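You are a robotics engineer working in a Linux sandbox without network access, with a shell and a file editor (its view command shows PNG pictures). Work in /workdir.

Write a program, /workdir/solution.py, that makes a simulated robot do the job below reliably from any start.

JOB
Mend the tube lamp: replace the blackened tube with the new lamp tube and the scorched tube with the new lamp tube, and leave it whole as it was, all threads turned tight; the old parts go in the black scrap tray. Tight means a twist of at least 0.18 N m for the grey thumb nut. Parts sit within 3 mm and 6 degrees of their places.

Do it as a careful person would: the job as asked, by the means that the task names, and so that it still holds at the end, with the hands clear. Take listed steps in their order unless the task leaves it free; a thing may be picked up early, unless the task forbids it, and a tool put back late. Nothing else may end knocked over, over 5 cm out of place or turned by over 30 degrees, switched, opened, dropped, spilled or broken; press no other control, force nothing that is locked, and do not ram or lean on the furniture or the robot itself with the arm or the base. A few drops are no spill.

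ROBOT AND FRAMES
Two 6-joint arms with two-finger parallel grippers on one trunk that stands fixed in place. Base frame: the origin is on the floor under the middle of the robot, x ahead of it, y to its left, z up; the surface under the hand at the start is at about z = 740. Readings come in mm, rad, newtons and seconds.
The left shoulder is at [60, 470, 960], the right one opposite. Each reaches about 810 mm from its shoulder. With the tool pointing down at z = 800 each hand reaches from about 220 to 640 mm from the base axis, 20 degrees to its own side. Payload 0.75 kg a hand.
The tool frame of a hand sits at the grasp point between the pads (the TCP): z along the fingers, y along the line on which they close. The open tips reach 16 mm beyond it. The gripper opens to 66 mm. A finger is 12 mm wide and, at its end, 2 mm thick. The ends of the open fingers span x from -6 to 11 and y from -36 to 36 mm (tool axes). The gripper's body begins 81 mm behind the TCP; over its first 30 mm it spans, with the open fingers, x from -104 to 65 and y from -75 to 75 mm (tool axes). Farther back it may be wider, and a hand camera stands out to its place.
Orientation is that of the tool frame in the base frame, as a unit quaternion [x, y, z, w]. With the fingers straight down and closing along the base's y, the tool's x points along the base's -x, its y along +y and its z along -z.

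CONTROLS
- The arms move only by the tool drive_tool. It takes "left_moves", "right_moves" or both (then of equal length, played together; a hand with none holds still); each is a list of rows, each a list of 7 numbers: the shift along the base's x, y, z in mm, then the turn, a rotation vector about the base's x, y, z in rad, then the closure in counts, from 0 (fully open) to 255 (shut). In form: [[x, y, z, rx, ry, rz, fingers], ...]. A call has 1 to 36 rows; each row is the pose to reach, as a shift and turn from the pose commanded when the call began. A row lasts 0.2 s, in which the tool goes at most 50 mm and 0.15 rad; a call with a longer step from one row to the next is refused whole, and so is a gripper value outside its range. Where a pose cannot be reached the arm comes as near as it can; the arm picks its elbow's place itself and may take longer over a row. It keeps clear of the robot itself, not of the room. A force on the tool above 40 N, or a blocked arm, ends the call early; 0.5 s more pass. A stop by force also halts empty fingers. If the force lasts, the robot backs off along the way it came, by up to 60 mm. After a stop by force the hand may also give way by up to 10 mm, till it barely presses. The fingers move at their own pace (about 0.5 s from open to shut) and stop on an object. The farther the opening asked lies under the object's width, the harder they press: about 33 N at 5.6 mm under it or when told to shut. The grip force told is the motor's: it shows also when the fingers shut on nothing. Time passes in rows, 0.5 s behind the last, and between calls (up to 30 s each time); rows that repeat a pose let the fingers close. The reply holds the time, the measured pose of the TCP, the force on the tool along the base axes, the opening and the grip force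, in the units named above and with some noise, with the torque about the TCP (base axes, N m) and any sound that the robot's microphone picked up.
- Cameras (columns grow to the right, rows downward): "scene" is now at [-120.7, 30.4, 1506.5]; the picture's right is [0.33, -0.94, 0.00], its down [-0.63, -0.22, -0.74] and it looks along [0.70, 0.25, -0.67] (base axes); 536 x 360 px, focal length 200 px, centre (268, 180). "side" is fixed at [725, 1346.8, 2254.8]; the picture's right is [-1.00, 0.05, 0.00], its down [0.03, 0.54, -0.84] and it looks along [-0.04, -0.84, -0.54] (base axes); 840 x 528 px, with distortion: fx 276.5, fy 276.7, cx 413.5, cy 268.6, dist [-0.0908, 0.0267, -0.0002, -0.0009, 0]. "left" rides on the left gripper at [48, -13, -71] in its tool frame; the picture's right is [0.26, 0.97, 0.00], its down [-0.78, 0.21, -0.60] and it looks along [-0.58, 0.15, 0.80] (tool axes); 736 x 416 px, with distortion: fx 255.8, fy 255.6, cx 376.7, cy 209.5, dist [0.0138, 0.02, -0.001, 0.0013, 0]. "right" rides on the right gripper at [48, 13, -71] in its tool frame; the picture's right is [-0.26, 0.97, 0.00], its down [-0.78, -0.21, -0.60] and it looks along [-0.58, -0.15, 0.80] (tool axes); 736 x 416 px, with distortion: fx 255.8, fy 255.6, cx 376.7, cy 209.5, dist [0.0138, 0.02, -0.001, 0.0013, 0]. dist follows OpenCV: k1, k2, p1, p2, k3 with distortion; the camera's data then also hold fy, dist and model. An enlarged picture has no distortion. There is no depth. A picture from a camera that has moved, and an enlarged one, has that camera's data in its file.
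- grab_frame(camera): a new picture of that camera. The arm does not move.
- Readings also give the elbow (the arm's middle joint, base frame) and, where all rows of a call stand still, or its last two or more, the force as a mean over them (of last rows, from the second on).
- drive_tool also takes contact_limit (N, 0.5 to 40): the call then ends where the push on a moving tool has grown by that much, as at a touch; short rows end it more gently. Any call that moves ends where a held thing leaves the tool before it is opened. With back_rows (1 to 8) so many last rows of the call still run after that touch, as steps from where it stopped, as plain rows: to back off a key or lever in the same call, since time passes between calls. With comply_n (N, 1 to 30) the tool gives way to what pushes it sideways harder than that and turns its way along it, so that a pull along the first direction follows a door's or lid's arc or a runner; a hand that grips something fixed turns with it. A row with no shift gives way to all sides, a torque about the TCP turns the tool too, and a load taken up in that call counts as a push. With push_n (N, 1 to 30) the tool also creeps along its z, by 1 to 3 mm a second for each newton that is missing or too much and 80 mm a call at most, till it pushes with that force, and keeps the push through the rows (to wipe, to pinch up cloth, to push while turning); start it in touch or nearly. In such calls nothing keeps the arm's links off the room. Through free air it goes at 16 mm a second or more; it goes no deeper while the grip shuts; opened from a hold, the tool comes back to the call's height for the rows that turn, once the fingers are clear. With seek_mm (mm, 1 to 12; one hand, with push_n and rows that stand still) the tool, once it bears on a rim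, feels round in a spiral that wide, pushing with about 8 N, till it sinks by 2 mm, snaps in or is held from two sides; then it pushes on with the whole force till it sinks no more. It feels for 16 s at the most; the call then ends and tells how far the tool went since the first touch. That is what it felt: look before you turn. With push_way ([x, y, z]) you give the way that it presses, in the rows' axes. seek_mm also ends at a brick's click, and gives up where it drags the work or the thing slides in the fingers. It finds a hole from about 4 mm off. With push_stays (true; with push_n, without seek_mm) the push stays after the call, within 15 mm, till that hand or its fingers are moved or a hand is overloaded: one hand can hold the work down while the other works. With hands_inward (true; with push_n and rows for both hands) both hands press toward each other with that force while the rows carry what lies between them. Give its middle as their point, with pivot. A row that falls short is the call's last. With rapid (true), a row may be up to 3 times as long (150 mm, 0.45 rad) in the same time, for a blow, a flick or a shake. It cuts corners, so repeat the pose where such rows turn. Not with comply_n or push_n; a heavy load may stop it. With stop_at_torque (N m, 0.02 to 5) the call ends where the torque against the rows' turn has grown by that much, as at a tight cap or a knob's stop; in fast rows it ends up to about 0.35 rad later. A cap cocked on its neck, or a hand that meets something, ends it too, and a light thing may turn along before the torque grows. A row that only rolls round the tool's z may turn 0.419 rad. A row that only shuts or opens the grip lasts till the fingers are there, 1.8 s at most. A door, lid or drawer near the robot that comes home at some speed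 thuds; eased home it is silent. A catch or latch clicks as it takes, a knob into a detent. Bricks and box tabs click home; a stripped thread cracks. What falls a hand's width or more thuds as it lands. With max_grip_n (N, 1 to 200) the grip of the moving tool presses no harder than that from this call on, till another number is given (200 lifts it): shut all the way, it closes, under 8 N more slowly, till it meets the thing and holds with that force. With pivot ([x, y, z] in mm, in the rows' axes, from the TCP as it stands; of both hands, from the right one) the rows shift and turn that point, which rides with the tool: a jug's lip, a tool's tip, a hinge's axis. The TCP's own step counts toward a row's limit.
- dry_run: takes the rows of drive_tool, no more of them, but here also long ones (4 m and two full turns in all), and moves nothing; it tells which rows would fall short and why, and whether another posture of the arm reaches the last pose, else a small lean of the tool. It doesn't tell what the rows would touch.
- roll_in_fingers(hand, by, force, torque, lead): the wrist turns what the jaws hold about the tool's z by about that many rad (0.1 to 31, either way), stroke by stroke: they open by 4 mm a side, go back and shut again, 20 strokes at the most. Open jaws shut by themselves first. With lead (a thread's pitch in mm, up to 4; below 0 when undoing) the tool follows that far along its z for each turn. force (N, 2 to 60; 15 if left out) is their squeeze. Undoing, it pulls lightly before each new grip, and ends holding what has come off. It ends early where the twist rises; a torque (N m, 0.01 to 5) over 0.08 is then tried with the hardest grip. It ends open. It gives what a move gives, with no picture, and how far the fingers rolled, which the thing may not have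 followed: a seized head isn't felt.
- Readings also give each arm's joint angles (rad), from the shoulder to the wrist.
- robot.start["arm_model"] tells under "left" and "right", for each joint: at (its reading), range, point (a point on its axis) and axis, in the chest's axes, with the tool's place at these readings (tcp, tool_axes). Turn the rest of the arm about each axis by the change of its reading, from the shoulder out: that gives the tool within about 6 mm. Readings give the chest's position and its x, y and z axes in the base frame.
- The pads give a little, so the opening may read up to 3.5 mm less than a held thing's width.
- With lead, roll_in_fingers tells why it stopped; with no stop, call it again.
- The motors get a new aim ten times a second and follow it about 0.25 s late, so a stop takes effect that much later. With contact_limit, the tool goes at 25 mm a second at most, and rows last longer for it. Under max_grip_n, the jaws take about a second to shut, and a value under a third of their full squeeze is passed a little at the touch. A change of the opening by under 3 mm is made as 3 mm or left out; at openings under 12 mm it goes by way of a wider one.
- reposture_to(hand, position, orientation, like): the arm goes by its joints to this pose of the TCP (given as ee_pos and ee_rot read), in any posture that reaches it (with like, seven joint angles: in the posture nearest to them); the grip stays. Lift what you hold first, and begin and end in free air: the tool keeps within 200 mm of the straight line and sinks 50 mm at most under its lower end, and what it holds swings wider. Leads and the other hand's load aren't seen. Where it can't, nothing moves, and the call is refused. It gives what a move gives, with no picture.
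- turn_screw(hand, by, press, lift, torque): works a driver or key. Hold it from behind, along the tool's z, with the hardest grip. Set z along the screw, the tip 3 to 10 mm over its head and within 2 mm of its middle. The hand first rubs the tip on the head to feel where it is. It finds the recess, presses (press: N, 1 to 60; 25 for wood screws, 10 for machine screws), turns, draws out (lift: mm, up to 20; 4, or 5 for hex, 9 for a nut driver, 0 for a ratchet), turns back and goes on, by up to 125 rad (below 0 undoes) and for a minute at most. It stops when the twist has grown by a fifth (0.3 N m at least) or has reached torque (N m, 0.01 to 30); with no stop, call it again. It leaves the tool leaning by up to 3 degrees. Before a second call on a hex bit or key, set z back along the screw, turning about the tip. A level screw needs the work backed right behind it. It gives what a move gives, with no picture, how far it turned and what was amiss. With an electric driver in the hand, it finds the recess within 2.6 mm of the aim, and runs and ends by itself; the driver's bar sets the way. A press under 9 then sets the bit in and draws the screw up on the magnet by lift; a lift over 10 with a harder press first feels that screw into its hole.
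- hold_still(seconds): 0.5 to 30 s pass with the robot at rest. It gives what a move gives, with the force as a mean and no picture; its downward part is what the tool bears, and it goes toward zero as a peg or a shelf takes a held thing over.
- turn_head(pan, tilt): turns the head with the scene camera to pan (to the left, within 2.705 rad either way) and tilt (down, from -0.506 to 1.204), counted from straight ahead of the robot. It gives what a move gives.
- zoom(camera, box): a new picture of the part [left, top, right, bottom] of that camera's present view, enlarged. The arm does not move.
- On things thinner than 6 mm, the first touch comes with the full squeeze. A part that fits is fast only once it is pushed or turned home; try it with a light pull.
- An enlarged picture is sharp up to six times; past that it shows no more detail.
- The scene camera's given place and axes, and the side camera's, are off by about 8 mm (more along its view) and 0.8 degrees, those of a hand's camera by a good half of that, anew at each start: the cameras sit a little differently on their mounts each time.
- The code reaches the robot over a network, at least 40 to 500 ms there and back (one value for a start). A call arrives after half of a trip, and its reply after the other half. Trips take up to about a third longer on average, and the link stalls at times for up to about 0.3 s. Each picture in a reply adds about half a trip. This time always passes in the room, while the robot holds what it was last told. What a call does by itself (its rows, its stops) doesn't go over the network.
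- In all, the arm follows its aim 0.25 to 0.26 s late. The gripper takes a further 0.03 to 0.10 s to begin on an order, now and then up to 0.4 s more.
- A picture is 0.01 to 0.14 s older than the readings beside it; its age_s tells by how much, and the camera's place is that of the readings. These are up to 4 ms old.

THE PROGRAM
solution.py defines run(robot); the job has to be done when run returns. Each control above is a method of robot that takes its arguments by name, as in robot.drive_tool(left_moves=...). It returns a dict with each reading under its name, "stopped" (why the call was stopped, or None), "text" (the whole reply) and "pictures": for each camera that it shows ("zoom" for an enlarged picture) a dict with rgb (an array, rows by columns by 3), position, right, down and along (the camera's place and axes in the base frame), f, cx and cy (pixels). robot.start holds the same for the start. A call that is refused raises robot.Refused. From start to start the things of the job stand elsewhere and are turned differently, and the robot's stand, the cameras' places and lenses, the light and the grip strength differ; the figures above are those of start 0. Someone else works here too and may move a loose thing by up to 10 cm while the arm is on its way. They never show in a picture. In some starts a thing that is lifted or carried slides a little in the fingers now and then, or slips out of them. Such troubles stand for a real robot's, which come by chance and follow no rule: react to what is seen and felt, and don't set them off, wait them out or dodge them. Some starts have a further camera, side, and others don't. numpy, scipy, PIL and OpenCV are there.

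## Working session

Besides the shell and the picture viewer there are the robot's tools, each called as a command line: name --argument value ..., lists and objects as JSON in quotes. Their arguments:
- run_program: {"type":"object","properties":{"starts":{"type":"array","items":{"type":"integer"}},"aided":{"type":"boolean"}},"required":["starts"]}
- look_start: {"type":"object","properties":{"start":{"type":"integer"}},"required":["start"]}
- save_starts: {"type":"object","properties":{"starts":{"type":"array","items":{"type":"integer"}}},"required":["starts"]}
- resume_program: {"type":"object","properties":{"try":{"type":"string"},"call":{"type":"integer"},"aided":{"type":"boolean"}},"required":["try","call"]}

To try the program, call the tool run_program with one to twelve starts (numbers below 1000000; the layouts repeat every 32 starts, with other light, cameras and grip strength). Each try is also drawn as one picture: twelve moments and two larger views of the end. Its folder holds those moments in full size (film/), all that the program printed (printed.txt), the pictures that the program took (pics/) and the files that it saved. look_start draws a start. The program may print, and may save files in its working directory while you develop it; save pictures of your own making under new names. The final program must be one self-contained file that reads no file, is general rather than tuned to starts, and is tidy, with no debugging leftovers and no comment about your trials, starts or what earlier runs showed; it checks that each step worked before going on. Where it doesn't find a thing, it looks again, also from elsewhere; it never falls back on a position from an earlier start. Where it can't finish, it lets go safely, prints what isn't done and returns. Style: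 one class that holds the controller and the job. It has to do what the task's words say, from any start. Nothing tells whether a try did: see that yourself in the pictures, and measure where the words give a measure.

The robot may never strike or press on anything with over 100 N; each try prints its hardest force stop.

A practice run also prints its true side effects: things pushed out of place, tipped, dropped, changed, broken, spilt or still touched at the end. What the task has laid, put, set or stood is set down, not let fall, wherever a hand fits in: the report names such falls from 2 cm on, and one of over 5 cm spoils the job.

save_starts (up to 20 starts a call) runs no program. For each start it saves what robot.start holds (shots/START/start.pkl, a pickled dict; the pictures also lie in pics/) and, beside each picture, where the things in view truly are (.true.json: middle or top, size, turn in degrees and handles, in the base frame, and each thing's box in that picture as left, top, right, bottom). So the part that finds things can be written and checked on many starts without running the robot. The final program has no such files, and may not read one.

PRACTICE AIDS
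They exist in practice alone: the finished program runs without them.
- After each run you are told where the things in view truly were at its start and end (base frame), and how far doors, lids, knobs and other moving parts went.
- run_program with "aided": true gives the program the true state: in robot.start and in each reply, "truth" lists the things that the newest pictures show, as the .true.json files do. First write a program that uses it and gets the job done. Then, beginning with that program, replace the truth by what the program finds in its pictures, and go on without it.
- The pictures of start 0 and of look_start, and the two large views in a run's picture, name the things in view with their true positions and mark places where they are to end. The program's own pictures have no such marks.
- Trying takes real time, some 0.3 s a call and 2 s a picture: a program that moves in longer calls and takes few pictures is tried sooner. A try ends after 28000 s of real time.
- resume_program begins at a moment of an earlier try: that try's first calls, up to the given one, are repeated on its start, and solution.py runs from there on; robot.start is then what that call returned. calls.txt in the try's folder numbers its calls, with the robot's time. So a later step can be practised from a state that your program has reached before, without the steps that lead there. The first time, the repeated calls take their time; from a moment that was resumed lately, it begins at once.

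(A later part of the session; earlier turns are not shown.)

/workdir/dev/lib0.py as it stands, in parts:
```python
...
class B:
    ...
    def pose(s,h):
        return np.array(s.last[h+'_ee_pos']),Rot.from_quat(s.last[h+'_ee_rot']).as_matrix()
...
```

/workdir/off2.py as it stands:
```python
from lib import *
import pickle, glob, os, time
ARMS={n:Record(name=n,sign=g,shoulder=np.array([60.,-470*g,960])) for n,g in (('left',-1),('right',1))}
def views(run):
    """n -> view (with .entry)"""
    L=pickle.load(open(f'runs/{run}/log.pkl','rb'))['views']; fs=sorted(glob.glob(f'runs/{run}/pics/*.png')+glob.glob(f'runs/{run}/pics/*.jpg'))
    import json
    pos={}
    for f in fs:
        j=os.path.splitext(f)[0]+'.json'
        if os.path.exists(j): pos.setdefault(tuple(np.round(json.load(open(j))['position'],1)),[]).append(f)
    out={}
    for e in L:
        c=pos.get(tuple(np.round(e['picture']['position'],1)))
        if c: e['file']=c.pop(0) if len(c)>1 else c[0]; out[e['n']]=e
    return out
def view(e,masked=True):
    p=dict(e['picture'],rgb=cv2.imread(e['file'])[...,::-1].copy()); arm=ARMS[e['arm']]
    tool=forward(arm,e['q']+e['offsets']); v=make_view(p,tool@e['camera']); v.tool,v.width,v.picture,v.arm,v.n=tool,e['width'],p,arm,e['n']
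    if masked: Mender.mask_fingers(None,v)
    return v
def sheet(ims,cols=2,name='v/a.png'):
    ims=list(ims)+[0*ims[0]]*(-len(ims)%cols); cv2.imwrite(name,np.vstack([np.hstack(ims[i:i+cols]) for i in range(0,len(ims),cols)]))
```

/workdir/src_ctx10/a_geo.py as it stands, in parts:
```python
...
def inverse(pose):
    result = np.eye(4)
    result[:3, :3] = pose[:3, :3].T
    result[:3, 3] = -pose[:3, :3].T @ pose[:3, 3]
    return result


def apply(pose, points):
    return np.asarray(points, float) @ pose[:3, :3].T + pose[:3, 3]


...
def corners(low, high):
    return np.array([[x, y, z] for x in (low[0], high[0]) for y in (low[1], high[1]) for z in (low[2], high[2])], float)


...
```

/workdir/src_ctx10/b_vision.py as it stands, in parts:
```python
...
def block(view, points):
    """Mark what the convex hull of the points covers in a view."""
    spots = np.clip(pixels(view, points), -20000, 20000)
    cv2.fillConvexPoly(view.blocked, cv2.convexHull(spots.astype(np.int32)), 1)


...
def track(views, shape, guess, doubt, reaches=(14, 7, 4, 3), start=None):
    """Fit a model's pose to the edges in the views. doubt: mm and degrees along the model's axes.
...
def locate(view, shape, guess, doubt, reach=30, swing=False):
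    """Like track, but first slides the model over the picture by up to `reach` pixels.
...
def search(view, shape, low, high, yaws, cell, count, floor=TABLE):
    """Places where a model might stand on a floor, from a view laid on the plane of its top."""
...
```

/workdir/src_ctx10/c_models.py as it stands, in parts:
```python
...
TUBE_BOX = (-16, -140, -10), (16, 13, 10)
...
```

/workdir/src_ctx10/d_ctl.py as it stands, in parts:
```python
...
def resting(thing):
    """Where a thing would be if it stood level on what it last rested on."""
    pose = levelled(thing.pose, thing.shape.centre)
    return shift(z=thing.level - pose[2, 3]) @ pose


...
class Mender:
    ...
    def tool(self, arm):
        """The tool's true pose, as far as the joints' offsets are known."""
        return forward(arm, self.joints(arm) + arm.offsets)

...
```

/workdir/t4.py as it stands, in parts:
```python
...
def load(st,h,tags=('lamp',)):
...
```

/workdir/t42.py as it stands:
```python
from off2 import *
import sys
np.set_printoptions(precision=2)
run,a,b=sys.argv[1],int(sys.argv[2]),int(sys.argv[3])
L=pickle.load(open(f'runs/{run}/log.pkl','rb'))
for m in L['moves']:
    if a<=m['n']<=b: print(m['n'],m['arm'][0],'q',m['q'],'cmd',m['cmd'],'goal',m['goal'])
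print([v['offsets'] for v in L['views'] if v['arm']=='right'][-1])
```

```bash
cd /workdir && cat runs/03[78]*/out.txt runs/040*/out.txt | grep -h "^    <" | sed 's/<[0-9]*>//; s/[0-9.]\+/N/g' | cut -c1-170 | sort | uniq -c | sort -rn | head -30
```

```text
     65      heard: pop
     61      heard: snap
     16      stopped in row N (left hand): the force on the tool passed its limit at N N (the readings are from after the stop); the commanded pose is now the measured one
     12      right hand out of reach, approached as far as the arm can: row N (row N: joint N at its end (N is at the shoulder); short by N mm and N rad)
      9      stopped in row N (left hand): the held thing left the tool; the commanded pose is now the measured one
      6      stopped in row N (right hand): the held thing left the tool; the commanded pose is now the measured one
      1      stopped in row N (right hand): the force on the tool passed its limit at N N (the readings are from after the stop); the commanded pose is now the measured one
      1      stopped in row N (left hand): the arm was blocked; the commanded pose is now the measured one
      1      stopped (left hand): the force on the tool passed its limit at N N (the readings are from after the stop); the commanded pose is now the measured one
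      1      heard: thud
      1      heard: pop stopped in row N (left hand): the force on the tool passed its limit at N N (the readings are from after the stop); the commanded pose is now the measured
```

```bash
cd /workdir && ./py t42.py 040_start167 484 492 | cut -c1-200; sed -n 232,240p runs/040_start167/out.txt | cut -c1-200; grep -n "holder" runs/040_start167/out.txt
```

```text
484 l q [-0.35 -0.37  1.95 -0.04  1.56 -0.41] cmd [-0.36 -0.37  1.93 -0.04  1.57 -0.41] goal [-0.35 -0.36  1.94 -0.04  1.57 -0.41]
486 r q [0.6  0.36 1.95 1.56 0.38 2.79] cmd [0.6  0.33 1.94 1.57 0.37 2.79] goal [0.6  0.37 1.95 1.57 0.38 2.79]
487 l q [-0.35 -0.36  1.95 -0.04  1.57 -0.41] cmd [-0.36 -0.37  1.93 -0.04  1.57 -0.41] goal [-0.35 -0.36  1.94 -0.04  1.57 -0.41]
489 r q [0.31 0.13 1.66 0.29 1.57 2.54] cmd [-0.37 -0.38  1.94 -0.02  1.57 -0.36] goal [-0.37 -0.37  1.95 -0.02  1.57 -0.36]
490 l q [ 0.8   0.64  1.28  0.51  1.12 -1.51] cmd [ 0.81  0.63  1.29  0.51  1.12 -1.51] goal [ 0.8   0.63  1.29  0.51  1.12 -1.51]
[-0.01  0.   -0.01  0.02 -0.   -0.01]
   TRUTH let go ([399.0, 7.0, 799.0], -118.0) [([-75.0, -13.0, 7.0], -118.0, 90), ([-24.0, -12.0, 7.0], -118.0, 90), ([25.0, -11.0, 7.0], -118.0, 90), ([75.0, -11.0, 7.0], -118.0, 90)]
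   seated? [ 0.1 -0.1  0. ] [-1.1 -0.1 -0. ] 44
      gap 28.0
      gap 27.0
CHECKPOINT scorc 486 988.5
    <488> right hand out of reach, approached as far as the arm can: row 6 (row 6: joint 6 at its end (1 is at the shoulder); short by 5.0 mm and 0.017 rad)
CHECKPOINT change_tubes 489 996.2
  [492] l fix lamp share 0.88 sup 297 sc 203 cov 0.38 sp 0.2 moved [-0.7 -0.2  0.1] [-0.  -0.  -0.2]
  [495] l fix reflector share 0.98 sup 119 sc 86 cov 0.62 sp 0.4 moved [-1.5  2.5 -8.5] [-10.4   0.7  -0.2]
91:holder 0 [ -2. 119.] (40, 40, 150) 35.0 0.47
128:holder 0 [ -2. 113.] (40, 40, 150) 32.0 0.48
163:holder 2 [ 79. 118.] (40, 50, 90) 31.0 0.45
199:holder 2 [ 77. 138.] (20, 50, -90) 29.0 0.09
```

```bash
cd /workdir && cat off2.py | head -40; grep -n "scrap tray\|in the tray" runs/040_start179/out.txt | cut -c1-170; grep -h "find scrap" runs/040*/out.txt runs/038*/out.txt | awk '{print $7,$9,$11,$13,$15,$17,$18,$19,$20}' | sort | awk 'NR<=14'
```

```text
from lib import *
import pickle, glob, os, time
ARMS={n:Record(name=n,sign=g,shoulder=np.array([60.,-470*g,960])) for n,g in (('left',-1),('right',1))}
def views(run):
    """n -> view (with .entry)"""
    L=pickle.load(open(f'runs/{run}/log.pkl','rb'))['views']; fs=sorted(glob.glob(f'runs/{run}/pics/*.png')+glob.glob(f'runs/{run}/pics/*.jpg'))
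    import json
    pos={}
    for f in fs:
        j=os.path.splitext(f)[0]+'.json'
        if os.path.exists(j): pos.setdefault(tuple(np.round(json.load(open(j))['position'],1)),[]).append(f)
    out={}
    for e in L:
        c=pos.get(tuple(np.round(e['picture']['position'],1)))
        if c: e['file']=c.pop(0) if len(c)>1 else c[0]; out[e['n']]=e
    return out
def view(e,masked=True):
    p=dict(e['picture'],rgb=cv2.imread(e['file'])[...,::-1].copy()); arm=ARMS[e['arm']]
    tool=forward(arm,e['q']+e['offsets']); v=make_view(p,tool@e['camera']); v.tool,v.width,v.picture,v.arm,v.n=tool,e['width'],p,arm,e['n']
    if masked: Mender.mask_fingers(None,v)
    return v
def sheet(ims,cols=2,name='v/a.png'):
    ims=list(ims)+[0*ims[0]]*(-len(ims)%cols); cv2.imwrite(name,np.vstack([np.hstack(ims[i:i+cols]) for i in range(0,len(ims),cols)]))
110:  [291] r find scrap tray share 0.99 sup 58 sc 43 cov 0.64 sp 3.1 moved [-2.4 -2.   1.9] [-0.2 -1.1 -0. ]
115:  [303] r find scrap tray share 1.00 sup 91 sc 70 cov 1.00 sp 0.4 moved [ 3.   3.8 -4.8] [-0.7  0.3  0.1]
116:   in the tray [-28.1 -80.4  15.4 -28.5  72.5  17.5]
188:  [417] r find scrap tray share 0.82 sup 58 sc 30 cov 0.62 sp 3.6 moved [-3.2 41.8  4.1] [ 1.2 -5.4  0.2]
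191:  [427] r find scrap tray share 0.96 sup 94 sc 70 cov 0.94 sp 0.6 moved [  2.5 -42.4  -3.7] [-0.9  5.6 -0.3]
192:   in the tray [ 18.9 -32.   28.   18.1 120.9  32. ]
193:Trying again: the scorched tube doesn't lie in the scrap tray
223:  [534] r find scrap tray share 0.95 sup 56 sc 39 cov 0.71 sp 1.8 moved [-0.5 -1.   1.4] [-0.2 -0.   0.3]
226:  [546] r find scrap tray share 0.95 sup 49 sc 36 cov 0.94 sp 1.0 moved [-0.9 -0.4  0.3] [ 0.4  0.3 -0.2]
227:   in the tray [ 20.7  78.9  29.2  21.5 -74.1  29.4]
228:Trying again: the scorched tube doesn't lie in the scrap tray
0.82 58 30 0.62 3.6 [-3.2 41.8 4.1] [
0.88 50 35 0.54 3.4 [-0.2 -2.5 -2. ]
0.88 52 28 0.59 3.2 [ 3.1 16.8 4.1]
0.89 43 30 0.52 3.0 [ 0.1 -3.7 -1.9]
0.89 50 35 0.59 3.3 [-5.5 -4.7 9.6] [-0.3
0.90 53 38 0.69 2.6 [ 4.2 2.6 -1.6]
0.90 56 41 0.69 2.6 [ 1.5 -4.6 -1.4]
0.91 59 42 0.71 3.6 [-1.9 -0.8 8.8] [-3.2
0.92 66 44 0.64 0.6 [-1.2 -1.1 2.1] [-0.7
0.92 86 62 0.84 0.9 [ 2.1 -2.5 4.3]
0.93 54 38 0.70 2.5 [2.7 0.7 0.7] [0.7
0.95 49 36 0.94 1.0 [-0.9 -0.4 0.3] [
0.95 56 39 0.71 1.8 [-0.5 -1. 1.4] [-0.2
0.95 57 41 0.66 2.5 [3.2 0.8 1.2] [1.
```

View /workdir/runs/040_start179/d0417_find_scrap_tray.jpg

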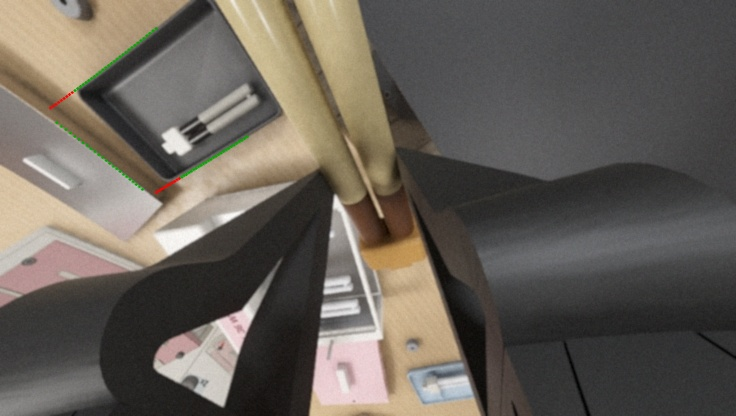

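```bash
cd /workdir && cat > t43.py <<'E'
from off2 import *
for run in sorted(glob.glob('runs/040_*')):
    run=os.path.basename(run); V=views(run); st=pickle.load(open(f'runs/{run}/state_open_up.pkl','rb')); tray=st['scrap']; out=[]
    for n,e in V.items():
        if e['items'] and e['items'][0][0]=='find scrap tray':
            v=view(e)
            if e['held'] is not None: block(v,apply(v.tool@e['held'],corners(*np.array(TUBE_BOX)+[[-2],[2]])))
            got=v.pose@e['items'][0][1]
            if e['held'] is not None:
                f=locate(v,tray.shape,resting(tray),tray.doubt,12); g=track([v],tray.shape,got,(10,10,3,2,2,4),(3,))
                out.append(f"{n} stay {f.share:.2f} {f.score:.0f} c{f.cover:.2f} s{f.spread[:2].max():.1f} {(inverse(resting(tray))@f.pose)[:2,3].round()} got {g.score:.0f}")
            tray.pose=got
    print(run[-3:],' | '.join(out))
E
./py t43.py
```

```text
160 290 stay 0.98 64 c0.88 s0.7 [0. 3.] got 64 | 417 stay 0.98 59 c0.87 s0.7 [0. 1.] got 59
165 296 stay 1.00 47 c0.70 s1.4 [1. 3.] got 45 | 421 stay 1.00 46 c0.67 s1.4 [ 1. -1.] got 44
167 302 stay 0.94 40 c0.59 s1.4 [ 0. -2.] got 42 | 418 stay 0.87 39 c0.64 s1.4 [2. 2.] got 40
168 304 stay 0.99 40 c0.62 s1.5 [-3.  5.] got 42 | 422 stay 1.00 44 c0.64 s1.5 [-0.  1.] got 43
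170 313 stay 0.97 39 c0.64 s0.7 [ 0. -4.] got 47 | 434 stay 0.91 41 c0.64 s0.5 [-1. -1.] got 39
172 338 stay 0.87 37 c0.64 s1.4 [3. 3.] got 39 | 459 stay 0.90 37 c0.67 s1.4 [2. 1.] got 39
173 338 stay 1.00 47 c0.57 s0.6 [-1. -5.] got 47 | 467 stay 0.99 47 c0.59 s0.5 [-1. -3.] got 47
174 310 stay 0.95 34 c0.51 s1.4 [2. 2.] got 36 | 432 stay 1.00 34 c0.53 s1.4 [3. 2.] got 36
175 291 stay 0.90 40 c0.71 s1.4 [ 1. -5.] got 42 | 400 stay 0.98 46 c0.75 s1.3 [1. 1.] got 47
176 301 stay 1.00 43 c0.67 s1.3 [7. 1.] got 44 | 423 stay 1.00 43 c0.76 s1.3 [2. 0.] got 44
177 309 stay 1.00 42 c0.60 s1.3 [ 5. -3.] got 38 | 441 stay 0.99 41 c0.60 s1.3 [ 2. -1.] got 42
179 291 stay 0.98 29 c0.60 s2.5 [-1. -0.] got 38 | 417 stay 1.00 31 c0.59 s2.4 [ 0. -2.] got 38 | 534 stay 0.95 41 c0.70 s1.2 [-0. -2.] got 42
```

```bash
cd /workdir && python3 - <<'E'
import glob,re,collections
D=collections.defaultdict(list)
for f in sorted(glob.glob('runs/038*/out.txt')+glob.glob('runs/040*/out.txt')):
    last=None;name=None
    for l in open(f):
        m=re.search(r' held (\w+)',l)
        if m and not last: name=m.group(1)
        m=re.search(r' down (\d+) t=\d+ p=\[([^\]]*)\]',l)
        if m: last=float(m.group(2).split()[2])
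        elif last is not None: D[name].append((last,f[14:17])); last=None
for k,v in D.items():
    v.sort(); print(k,len(v),v[:3],v[len(v)//2],v[-5:])
E
```

```text
nut 48 [(-2.4, '167'), (-1.9, '176'), (-1.8, '172')] (0.3, '160') [(2.1, '174'), (2.1, '66/'), (2.1, '82/'), (2.2, '82/'), (2.5, '174')]
hood 26 [(-2.4, '176'), (-2.2, '167'), (-1.6, '66/')] (-0.5, '165') [(0.5, '157'), (0.5, '93/'), (0.6, '170'), (1.9, '82/'), (2.0, '87/')]
reflector 30 [(-4.9, '173'), (-4.6, '66/'), (-4.0, '165')] (-1.6, '137') [(4.4, '87/'), (5.6, '170'), (6.4, '168'), (8.5, '70/'), (9.7, '168')]
blackened 24 [(-2.7, '170'), (-2.7, '84/'), (-2.5, '139')] (0.6, '137') [(2.4, '179'), (2.8, '66/'), (3.3, '70/'), (3.6, '177'), (8.8, '99/')]
scorched 25 [(-14.5, '179'), (-8.3, '179'), (-5.3, '120')] (-0.1, '170') [(1.5, '93/'), (3.2, '70/'), (4.9, '66/'), (6.4, '87/'), (11.7, '99/')]
```

```bash
cd /workdir && for s in 168 170 172; do echo == $s; awk '/CHECKPOINT change_tubes/,/CHECKPOINT reflector/' runs/040_start$s/out.txt | grep "sits\|Trying\| way\|lead" | grep -v "l sits\|r sits" | sed 's/ t=.*//' | cut -c1-150; done
```

```text
== 168
[509] r lead [ 0.6  1.2 14.4]
[510] r way [ 1.2 -0.1  5.2] [ 2.5 -1.8 -0.2] short 0.2
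[511] r way [-1.7 -0.1  5. ] [ 2.6 -2.1  0.2] short 0.0
[512] r way [-1.8 -0.2  1.7] [2.4 0.2 0.1] short 0.8
[513] r way [-0.5 -1.1  1.9] [ 2.7  0.2 -0.1] short 0.9
[514] r way [-0.9 -0.9 -0.8] [0.2 0.  0.1] short 2.2
   sits [ 0.1 -0.1 -0.6] [-0.1 -0.1  0.3] [0.8 0.3 0.1] [0.2 0.1 0.2] 0.88 91 0.89
   sits [ 1.5 -1.4  3.7] [-2.2  0.5 -0. ] [1.  0.3 0.1] [0.2 0.1 0.2] 0.97 86 0.90
   sits [ 3.1 -2.1  7.3] [ 0.2 -0.7 -0. ] [0.8 0.3 0.2] [0.2 0.1 0.3] 0.97 100 0.89
   TRUTH sits ([394.0, 37.0, 799.0], -116.0) [([1.0, -34.0, 20.0], -116.0, 0)]
Trying again: the reflector doesn't sit in its place
[573] r lead [ 1.6 -0.5 13.4]
[574] r way [ 0.7 -0.9  5.3] [ 2.3 -2.1 -0.1] short 0.3
[575] r way [-1.7  0.3  5. ] [ 2.7 -2.  -0.1] short 0.0
[576] r way [-1.5  0.6  1.8] [2.5 0.2 0.1] short 0.9
[577] r way [-1.1 -1.1  1.8] [ 2.6  0.5 -0.1] short 0.8
[578] r way [-0.6 -1.1 -1. ] [0.2 0.2 0.3] short 2.0
   sits [-0.4 -0.3 -0.4] [0.  1.5 1.1] [1.  0.3 0.1] [0.2 0.1 0.2] 0.88 81 0.93
   sits [ 0.9 -1.5  3.7] [-2.1  0.4 -0. ] [0.9 0.3 0.2] [0.2 0.1 0.2] 0.97 90 0.90
   sits [-1.1 -0.6 -0.4] [0.4 1.2 0.1] [0.8 0.3 0.2] [0.2 0.1 0.3] 0.93 108 0.98
   TRUTH sits ([393.0, 37.0, 799.0], -116.0) [([-0.0, -34.0, 20.0], -116.0, 0)]
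== 170
[521] l lead [ 1.4  0.9 13.6]
[522] l way [-0.2 -1.5  3.9] [ 2.3 -1.9 -0.2] short -1.1
[523] l way [-0.9  0.8  4.6] [ 2.8 -2.  -0.2] short -0.4
[524] l way [-0.6  1.   2. ] [2.8 0.2 0.2] short 1.1
[525] l way [-0.3 -1.   2.2] [2.9 0.2 0. ] short 1.2
[526] l way [ 1.1 -0.8 -0.7] [ 0.2 -0.1 -0. ] short 2.3
   sits [ 0.6 -1.1  0.9] [-0.3 -1.  -0.1] [0.9 0.2 0.2] [0.2 0.1 0.2] 0.89 58 0.88
   sits [ 0.5 -1.3  1.3] [ 0.1 -0.8  0.2] [0.8 0.2 0.2] [0.2 0.1 0.3] 0.95 75 0.97
   sits [ 0.3 -1.3  1.3] [-0.2  1.2  0.6] [0.6 0.2 0.2] [0.3 0.1 0.3] 0.95 91 1.00
   TRUTH sits ([448.0, 65.0, 799.0], -108.0) [([0.0, -34.0, 20.0], -108.0, 0)]
Trying again: the reflector doesn't sit in its place
[586] l lead [ 1.4  0.5 14.2]
[587] l way [1.5 0.7 6.4] [ 2.9 -2.1  0. ] short 1.4
[588] l way [-0.7  0.3  2.2] [ 2.5 -2.1 -0.3] short -2.8
[589] l way [-0.7  0.9  2.3] [2.6 0.4 0.2] short 1.3
[590] l way [-0.4 -1.4  2.8] [ 3.   0.1 -0.1] short 1.8
[591] l way [ 1.2 -0.5 -0.4] [ 0.2 -0.  -0.2] short 2.6
   sits [ 0.9 -0.4  1.2] [-0.8 -0.9  0. ] [0.9 0.2 0.2] [0.2 0.1 0.2] 0.89 58 0.92
   sits [ 1.2 -0.7  0. ] [ 0.6 -1.1 -0.1] [0.8 0.2 0.2] [0.3 0.1 0.3] 0.95 76 0.96
   sits [ 1.4 -0.7 -0.1] [ 0.6 -1.  -0.2] [0.7 0.2 0.2] [0.3 0.1 0.3] 0.97 90 0.99
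   TRUTH sits ([448.0, 65.0, 799.0], -108.0) [([1.0, -33.0, 20.0], -108.0, 0)]
== 172
[552] l lead [ 1.2  1.3 13.2]
[553] l way [2.7 1.2 5. ] [ 2.8 -2.2  0. ] short 0.0
[554] l way [-0.4  0.9  5.1] [ 2.9 -2.2 -0.1] short 0.1
[555] l way [-0.4  0.8  2.3] [2.7 0.2 0.1] short 1.4
[556] l way [-0.5 -1.4  3.4] [3.1 0.  0.1] short 2.4
[557] l way [-0.4 -0.9 -0.5] [ 0.4 -0.   0.1] short 2.5
   sits [-0.2 -1.3  1.1] [ 0.1 -1.1 -0.1] [0.9 0.2 0.2] [0.2 0.1 0.2] 0.90 62 0.99
   sits [-0.3 -1.2  1.5] [-0.1 -1.1 -0. ] [0.8 0.2 0.2] [0.2 0.1 0.3] 0.95 78 0.98
   sits [-0.3 -1.2  1.5] [-0.3  1.   0.5] [0.6 0.2 0.2] [0.3 0.1 0.3] 0.93 99 1.00
   TRUTH sits ([454.0, 67.0, 799.0], -106.0) [([-1.0, -34.0, 20.0], -106.0, 0)]
Trying again: the reflector doesn't sit in its place
[611] l lead [ 1.2  1.4 13.4]
[612] l way [0.4 0.7 4.2] [ 2.7 -1.9  0.2] short -0.8
[613] l way [-0.  0.  4.] [ 2.8 -1.9 -0.1] short -1.0
[614] l way [-0.1  1.1  1.4] [2.6 0.2 0.1] short 0.4
[615] l way [ 0.3 -1.3  2.2] [ 3.  -0.1  0.1] short 1.2
[616] l way [ 1.1 -1.2 -0.4] [0.3 0.1 0.2] short 2.6
   sits [ 0.7 -1.4  1. ] [ 0.1 -0.9  0. ] [0.9 0.2 0.2] [0.2 0.1 0.2] 0.93 66 1.00
   sits [ 0.6 -1.4  1.3] [-0.  -0.8  0.1] [0.8 0.2 0.2] [0.2 0.1 0.3] 0.96 79 0.98
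   sits [ 0.5 -1.3  1.5] [-0.3  1.4  0.6] [0.6 0.2 0.2] [0.3 0.1 0.3] 0.92 99 0.99
   TRUTH sits ([454.0, 67.0, 799.0], -106.0) [([0.0, -34.0, 20.0], -106.0, 0)]
Trying again: the reflector doesn't sit in its place
[672] l lead [ 0.2  1.  12.9]
[673] l way [ 0.2 -0.4  4.9] [ 2.8 -1.9  0.1] short -0.1
[674] l way [-0.  -0.7  2.3] [ 2.4 -1.9 -0.1] short -2.7
[675] l way [-0.   0.8  1.9] [2.5 0.3 0.1] short 0.9
[676] l way [ 0.2 -1.6  3.7] [ 3.5 -0.3 -0.1] short 2.6
[677] l way [ 0.3 -1.3 -0.5] [ 0.3 -0.1 -0.1] short 2.5
   sits [-0.3 -1.3  0.3] [-0.1  0.8  0.3] [0.8 0.2 0.2] [0.2 0.1 0.2] 0.94 77 1.00
   sits [-0.2 -1.3  0.8] [-0.1  0.6  0.4] [0.7 0.2 0.2] [0.2 0.1 0.3] 0.95 90 0.97
   sits [-0.3 -1.3  1.5] [-0.2  1.1  0.6] [0.6 0.2 0.2] [0.3 0.1 0.3] 0.91 98 0.99
   TRUTH sits ([454.0, 67.0, 799.0], -106.0) [([-1.0, -34.0, 20.0], -106.0, 0)]
```

```bash
cd /workdir && python3 - <<'E'
import glob,re,numpy as np
np.set_printoptions(precision=1,suppress=True)
for f in sorted(glob.glob('runs/03[89]*/out.txt')+glob.glob('runs/040*/out.txt')):
    name=None;way=None;S=[]
    for l in open(f):
        m=re.search(r' held (\w+)',l)
        if m: name=m.group(1)
        m=re.search(r' way \[([^\]]*)\] \[([^\]]*)\]',l)
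        if m: way=np.array((m.group(1)+' '+m.group(2)).split(),float); S=[]
        m=re.search(r'^   sits \[([^\]]*)\] \[([^\]]*)\]',l)
        if m: S.append(np.array((m.group(1)+' '+m.group(2)).split(),float))
        if 'TRUTH sits' in l and name=='reflector' and S:
            print(f[6:17],'way',way[2:5],'z',np.array(S)[:,2],'tilt',np.median(S,0)[3:5],l[l.rfind('(['):].strip()[:-1])
E
```

```text
38_start120 way [ 0.1  0.5 -0.1] z [-0.1 -0.6] tilt [ 0.1 -0.3] ([2.0, -33.0, 20.0], -105.0, 0)
38_start132 way [-0.4  0.1 -0.2] z [0.7 0.5] tilt [ 0.2 -0.8] ([-0.0, -34.0, 20.0], -110.0, 0)
38_start137 way [-1.2  0.3 -0.2] z [-1.2  0.1] tilt [-0.3  0. ] ([-2.0, -34.0, 20.0], -99.0, 0)
38_start139 way [-0.6  0.3  0.2] z [-0.4 -0.3] tilt [ 0.1 -0.2] ([-0.0, -33.0, 20.0], -142.0, 0)
38_start157 way [-0.6  0.2  0. ] z [-0.1 -0.4] tilt [ 0.2 -0.3] ([0.0, -34.0, 20.0], -115.0, 0)
38_start66/ way [-0.9  0.2  0. ] z [ 0.8 -0.3] tilt [ 0.1 -0.5] ([-1.0, -34.0, 20.0], -92.0, 0)
38_start70/ way [0.4 0.2 0.2] z [-0.2 -0.1] tilt [0.1 0.4] ([-1.0, -34.0, 20.0], -104.0, 0)
38_start82/ way [-0.1  0.5 -0.1] z [ 0.5 -0.1] tilt [ 0.  -1.5] ([-1.0, -35.0, 20.0], -111.0, 0)
38_start84/ way [-0.6  0.3 -0. ] z [-0.1  0.1] tilt [-0.4  0.2] ([-1.0, -34.0, 20.0], -87.0, 0)
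38_start87/ way [-1.9  0.1  0. ] z [ 1.6 -0.1] tilt [1.8 3.5] ([-4.0, -34.0, 20.0], -130.0, 5)
38_start93/ way [-1.   0.1  0.2] z [-0.1 -0.1] tilt [-0.1 -0.3] ([0.0, -34.0, 20.0], -108.0, 0)
38_start99/ way [-0.5  0.5 -0. ] z [0.4 4.5] tilt [-1.2 -0.9] ([-0.0, -34.0, 20.0], -118.0, 0)
40_start160 way [0.4 0.1 0. ] z [0.6 0.7 0.7] tilt [-0.1 -0.9] ([1.0, -34.0, 20.0], -108.0, 0)
40_start165 way [-0.5  0.3 -0.2] z [0.8 0.  0. ] tilt [ 0.1 -1. ] ([0.0, -34.0, 20.0], -106.0, 0)
40_start167 way [-0.8  0.4  0.1] z [-0.1 -0.1 -0.4] tilt [ 0.2 -1. ] ([1.0, -34.0, 20.0], -118.0, 0)
40_start168 way [-0.8  0.2  0. ] z [-0.6  3.7  7.3] tilt [-0.1 -0.1] ([1.0, -34.0, 20.0], -116.0, 0)
40_start168 way [-1.   0.2  0.2] z [-0.4  3.7 -0.4] tilt [0.  1.2] ([-0.0, -34.0, 20.0], -116.0, 0)
40_start170 way [-0.7  0.2 -0.1] z [0.9 1.3 1.3] tilt [-0.2 -0.8] ([0.0, -34.0, 20.0], -108.0, 0)
40_start170 way [-0.4  0.2 -0. ] z [ 1.2  0.  -0.1] tilt [ 0.6 -1. ] ([1.0, -33.0, 20.0], -108.0, 0)
40_start172 way [-0.5  0.4 -0. ] z [1.1 1.5 1.5] tilt [-0.1 -1.1] ([-1.0, -34.0, 20.0], -106.0, 0)
40_start172 way [-0.4  0.3  0.1] z [1.  1.3 1.5] tilt [ 0.  -0.8] ([0.0, -34.0, 20.0], -106.0, 0)
40_start172 way [-0.5  0.3 -0.1] z [0.3 0.8 1.5] tilt [-0.1  0.8] ([-1.0, -34.0, 20.0], -106.0, 0)
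40_start173 way [-0.5  0.   0.2] z [ 2.2  0.4 -0.1] tilt [ 0.3 -0.3] ([1.0, -33.0, 20.0], -117.0, 0)
40_start174 way [-1.   0.3 -0.2] z [0.9 0.6 0.1] tilt [ 0.2 -1.2] ([-0.0, -35.0, 20.0], -101.0, 0)
40_start175 way [-0.3  0.2  0.5] z [-0.3 -0.2  0.1] tilt [ 0.2 -0.3] ([-0.0, -34.0, 20.0], -105.0, 0)
40_start176 way [-0.9  0.1 -0. ] z [0.4 0.4 0.2] tilt [ 0.3 -1.3] ([-1.0, -33.0, 20.0], -128.0, 0)
40_start177 way [-1.5  0.2 -0.1] z [-0.3  1.   1. ] tilt [ 0.  -0.9] ([1.0, -34.0, 20.0], -110.0, 0)
```

```bash
cd /workdir && for s in 165 177; do echo == $s; awk '/CHECKPOINT reflector/,/CHECKPOINT hood/' runs/040_start$s/out.txt | grep "sits\|Trying\| way\|lead\|held\|fix lamp" | grep -v "l sits\|r sits" | sed 's/ t=[0-9]* p=\[[^]]*\]//; s/Tz.*//; s/sup.*moved//' | cut -c1-130; done
```

```text
== 165
  [523] l fix lamp share 0.81  [ 0.6 -1.3  0.2] [0.3 0.3 0.6]
  [533] l held hood share 0.98  [-0.6 -0.2  0.2] [-0.3 -0.1  0.3]
  [535] l held hood share 0.97  [ 0.8 -0.2 -0. ] [-0.3  0.2  0.3]
[538] l lead [-0.9 -0.8 35.5] F=[ 3.4 -5.2 -4.2] 
[539] l way [ 0.   0.1 26.2] [0.1 0.1 0.2] short 2.2 F=[ 1.2 -1.6  4.3] 
[540] l way [ 2.5 -0.8 20.1] [ 0.3 -0.1  0.1] short 6.1 F=[ 3.3 -4.2 14.5] 
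  [542] l held hood share 0.91  [-1.2 -0.3 -0.1] [-0.6  4.8  0.4]
[549] l lead [-2.3 -2.  26.4] F=[  4.   -5.3 -11.7] 
[550] l way [-1.3 -1.4 24.8] [-0.2  0.2 -1.3] short 0.8 F=[ 8.8 -9.1 -2.3] 
[551] l way [-1.7 -1.3 11.5] [-0.4  0.3 -1. ] short -2.5 F=[0.9 1.8 3.5] 
[552] l way [-1.8 -1.2 10. ] [-0.2  0.2 -0.9] short 13.0 F=[-7.1  8.8 21.9] 
  [554] l held hood share 1.00  [-1.3 -0.2 -0.3] [-0.5  4.5 -0.7]
[558] l lead [-0.4  0.2 34.3] F=[-0.4 -0.2  0.9] 
[559] l way [ 1.1  2.6 31.1] [ 0.6 -0.3  0.1] short 7.1 F=[ 2.7 -2.4 13. ] 
  [561] l held hood share 1.00  [-0.1 -0.3  0. ] [-0.6  0.3 -0.4]
[563] l lead [ 0.6 -0.4 35.3] F=[-5.6  7.3 -2.3] 
[564] l way [ 2.3  1.6 31. ] [ 0.7 -0.5  0.2] short 7.0 F=[ 2.4 -3.1 13.3] 
  [566] l held hood share 1.00  [-0.2 -0.3  0. ] [-0.7  0.6 -0.1]
[569] l lead [ 1.3 -0.7 35.3] F=[-5.7  6.7 -1.6] 
[570] l way [ 1.5  1.7 31. ] [ 0.5 -0.3  0.3] short 7.0 F=[ 3.2 -3.2 13.1] 
  [572] l held hood share 0.98  [-0.1 -0.3 -0. ] [-0.7  0.4  0.1]
[576] l lead [ 0.4 -0.3 34.9] F=[ 0.9 -0.8  0.7] 
[577] l way [ 1.7  1.9 31.1] [ 0.4 -0.5  0.4] short 7.1 F=[ 2.5 -2.8 14. ] 
Trying again: the hood doesn't go down
  [585] l held hood share 0.96  [-0.5 -0.2  0.1] [-0.7  0.5  0.1]
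  [595] l fix lamp share 0.79  [-3.7 -3.   0.4] [-0.1  0.1 -1.7]
  [605] l held hood share 1.00  [-0.5 -0.2  0.1] [-0.2 -0.1  0.2]
  [607] l held hood share 1.00  [ 0.6 -0.2 -0.1] [-0.2  0.1  0.2]
[612] l lead [ 0.5  0.  35. ] F=[ 1.1 -1.   1.7] 
[613] l way [ 0.3 -0.1 22.8] [ 0.3 -0.  -0.2] short -1.2 F=[ 2.6 -1.7  0.8] 
[614] l way [-0.7 -0.  12.2] [-0.1 -0.1 -0.2] short -1.8 F=[-1.5  1.2  0.1] 
[615] l way [-0.5  0.9 -0.6] [ 0.1 -0.   0.2] short 2.4 F=[ 3.8 -1.6  5.9] 
   sits [-0.2  0.4 -0.6] [ 0.3 -0.1  0.4] [2.  1.2 0.9] [0.5 0.1 0.2] 0.94 30 0.94
   sits [-0.4  0.6 -0.7] [0.3 0.1 0.3] [2.  1.  0.9] [0.3 0.1 0.3] 0.79 34 0.91
   sits [-0.3  0.7 -1. ] [0.2 0.1 0.2] [2.  0.9 0.9] [0.3 0.1 0.3] 0.80 35 0.95
   TRUTH sits ([438.0, 48.0, 799.0], -108.0) [([2.0, -34.0, 20.0], -108.0, 0)]
== 177
  [553] r fix lamp share 0.98  [ 1.2  0.7 -0.1] [ 0.3 -0.5 -0.3]
  [564] r held hood share 0.98  [-0.  -0.1  0.1] [0.1 0.1 0. ]
  [566] r held hood share 0.96  [ 0.4 -0.  -5.9] [ 0.   0.1 -0.2]
[568] r lead [-0.1 -1.1 36.8] F=[10.6 13.2 -1.9] 
[569] r way [-1.6 -0.9 25.8] [-0.2  0.5 -0.2] short 1.8 F=[3.9 5.5 4.5] 
[570] r way [-3.7 -0.7 22.3] [ 0.1  1.1 -0.1] short 8.2 F=[2.3 3.4 6.6] 
  [572] r held hood share 0.94  [2.1 0.  0.3] [ 0.2 -5.1 -0.4]
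[579] r lead [-1.9  0.5 38.7] F=[ 8.2  9.5 -2.6] 
[580] r way [-1.9  0.6 30.5] [ 0.1  0.6 -0.4] short 6.5 F=[-0.3 -0.7  5.7] 
  [582] r held hood share 0.91  [ 0.3 -0.   0. ] [ 0.1 -0.6 -0.3]
[587] r lead [ 0.1  0.3 34.7] F=[ 3.4  5.2 -5.3] 
[588] r way [-3.8  0.2 30.3] [-0.1  0.9 -0.2] short 6.3 F=[3.  3.3 9.6] 
  [590] r held hood share 0.94  [-1.4 -0.   0.1] [ 0.  -1.1 -0.4]
[591] r lead [ 0.3 -0.1 35.7] F=[ 8.7 11.9 -2.6] 
[592] r way [-0.8 -1.  30. ] [-0.   0.1  0.2] short 6.0 F=[-2.2 -4.1 12.7] 
  [594] r held hood share 0.97  [ 0.3 -0.   0.1] [-0.1 -0.6 -0.3]
[596] r lead [ 0.2 -1.5 35.6] F=[ 9.2 11.6 -2.6] 
[597] r way [-1.2 -0.8 30.6] [-0.1  0.5 -0.2] short 6.5 F=[-3.8 -5.4  6.3] 
  [599] r held hood share 0.98  [ 1.2 -0.  -0. ] [-0.1 -0.6 -0.3]
[601] r lead [-0.1 -0.4 35. ] F=[ 7.4  8.6 -5.1] 
[602] r way [-2.1  0.6 30.6] [-0.   0.6 -0.1] short 6.6 F=[ 0.9 -0.3  5.8] 
Trying again: the hood doesn't go down
  [610] r held hood share 0.97  [0.1 0.1 0. ] [-0.2 -0.7 -0.5]
  [620] r fix lamp share 0.93  [ 2.6 -1.6  0.2] [0.  0.2 1.5]
  [633] r held hood share 0.90  [-0.2 -0.2  0.1] [-0.2  0.1 -0.3]
  [635] r held hood share 0.86  [ 0.  -0.1 -0. ] [-0.2 -0.  -0.2]
[639] r lead [ 0.4 -0.4 35.1] F=[-3.3 -4.4 -0.4] 
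[640] r way [ 0.5 -0.8 21. ] [-0.2 -0.4 -0.1] short -3.0 F=[1.2 1.2 0.6] 
[641] r way [ 0.3 -0.2 11.6] [-0.2 -0.1 -0.1] short -2.3 F=[4.  4.3 1.1] 
[642] r way [-0.6 -0.  -0.7] [-0.2  0.2  0.1] short 2.3 F=[0.  0.3 4.9] 
   sits [-0.3  0.2 -0.5] [ 0.2 -0.2 -0.1] [2.  1.  0.8] [0.7 0.1 0.2] 0.97 39 0.94
   sits [-0.2 -0.2 -0. ] [ 0.3 -0.3  0.3] [1.3 0.7 0.7] [0.5 0.1 0.3] 0.97 69 0.96
   sits [1.9 0.1 1.7] [ 0.6 -0.2 -0.4] [1.3 0.9 0.8] [0.5 0.2 0.4] 1.00 60 0.94
   TRUTH sits ([460.0, 61.0, 799.0], -109.0) [([1.0, -34.0, 20.0], -109.0, 0)]
```

```bash
cd /workdir && python3 - <<'E'
import glob,re,numpy as np
np.set_printoptions(precision=1,suppress=True)
for f in sorted(glob.glob('runs/03[89]*/out.txt')+glob.glob('runs/040*/out.txt')):
    name=None;T=[];S=[]
    for l in open(f):
        m=re.search(r' held (\w+)',l)
        if m: name=m.group(1)
        if name!='hood': continue
        if ' lead ' in l: T.append([])
        m=re.search(r' way .* short (\S+)',l)
        if m: T[-1].append(float(m.group(1)))
        m=re.search(r'^   sits \[([^\]]*)\] \[([^\]]*)\]',l)
        if m: S.append(float(m.group(1).split()[2]))
    if T: print(f[6:17],str(T).replace(' ',''),'z',S)
E
```

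```text
38_start120 [[-0.6,-0.2,2.9]] z [-0.3, -0.3]
38_start132 [[-1.5,-0.3,2.6]] z [0.6, -0.8]
38_start137 [[0.4,-2.2,2.3]] z [-0.7, -1.0]
38_start139 [[1.2,-0.3,2.9]] z [0.5, 1.1]
38_start157 [[-1.0,-0.4,3.3]] z [-0.1, 1.1]
38_start66/ [[6.7],[2.6,10.9],[-0.2,-0.6,4.7]] z [0.5, 1.5]
38_start70/ [[-2.9,-0.8,3.0]] z [-0.1, -0.4]
38_start82/ [[6.5],[1.1,5.5],[-2.2,-1.5,2.7]] z [2.7, -0.1]
38_start84/ [[7.9],[6.7],[-1.1,-1.2,2.8]] z [0.6, -0.2]
38_start93/ [[-1.4,-0.1,3.1]] z [-0.1, 0.1]
40_start160 [[0.3,6.3],[0.4,-2.8,3.4]] z [-1.1, 0.6, -0.7]
40_start165 [[2.2,6.1],[0.8,-2.5,13.0],[7.1],[7.0],[7.0],[7.1],[-1.2,-1.8,2.4]] z [-0.6, -0.7, -1.0]
40_start167 [[-1.2,-1.2,2.7]] z [-0.0, -0.2, 0.0]
40_start168 [[-2.2,-1.1,2.9]] z [-0.2, 0.5, 0.1]
40_start170 [[1.1,-1.6,2.8]] z [-0.1, -0.0, 0.1]
40_start172 [[6.2],[2.4,2.3,2.5]] z [-0.8, -1.0, -1.0]
40_start173 [[-2.2,-0.7,2.8]] z [0.2, 1.2, -0.1]
40_start174 [[-1.5,-1.7,2.5]] z [-1.1, -0.9, -0.9]
40_start175 [[1.9,6.1],[-0.9,-1.9,4.1]] z [-1.1, -1.0, 1.9]
40_start176 [[-0.8,-0.3,2.8]] z [-0.8, -0.6, -0.5]
40_start177 [[1.8,8.2],[6.5],[6.3],[6.0],[6.5],[6.6],[-3.0,-2.3,2.3]] z [-0.5, -0.0, 1.7]
```

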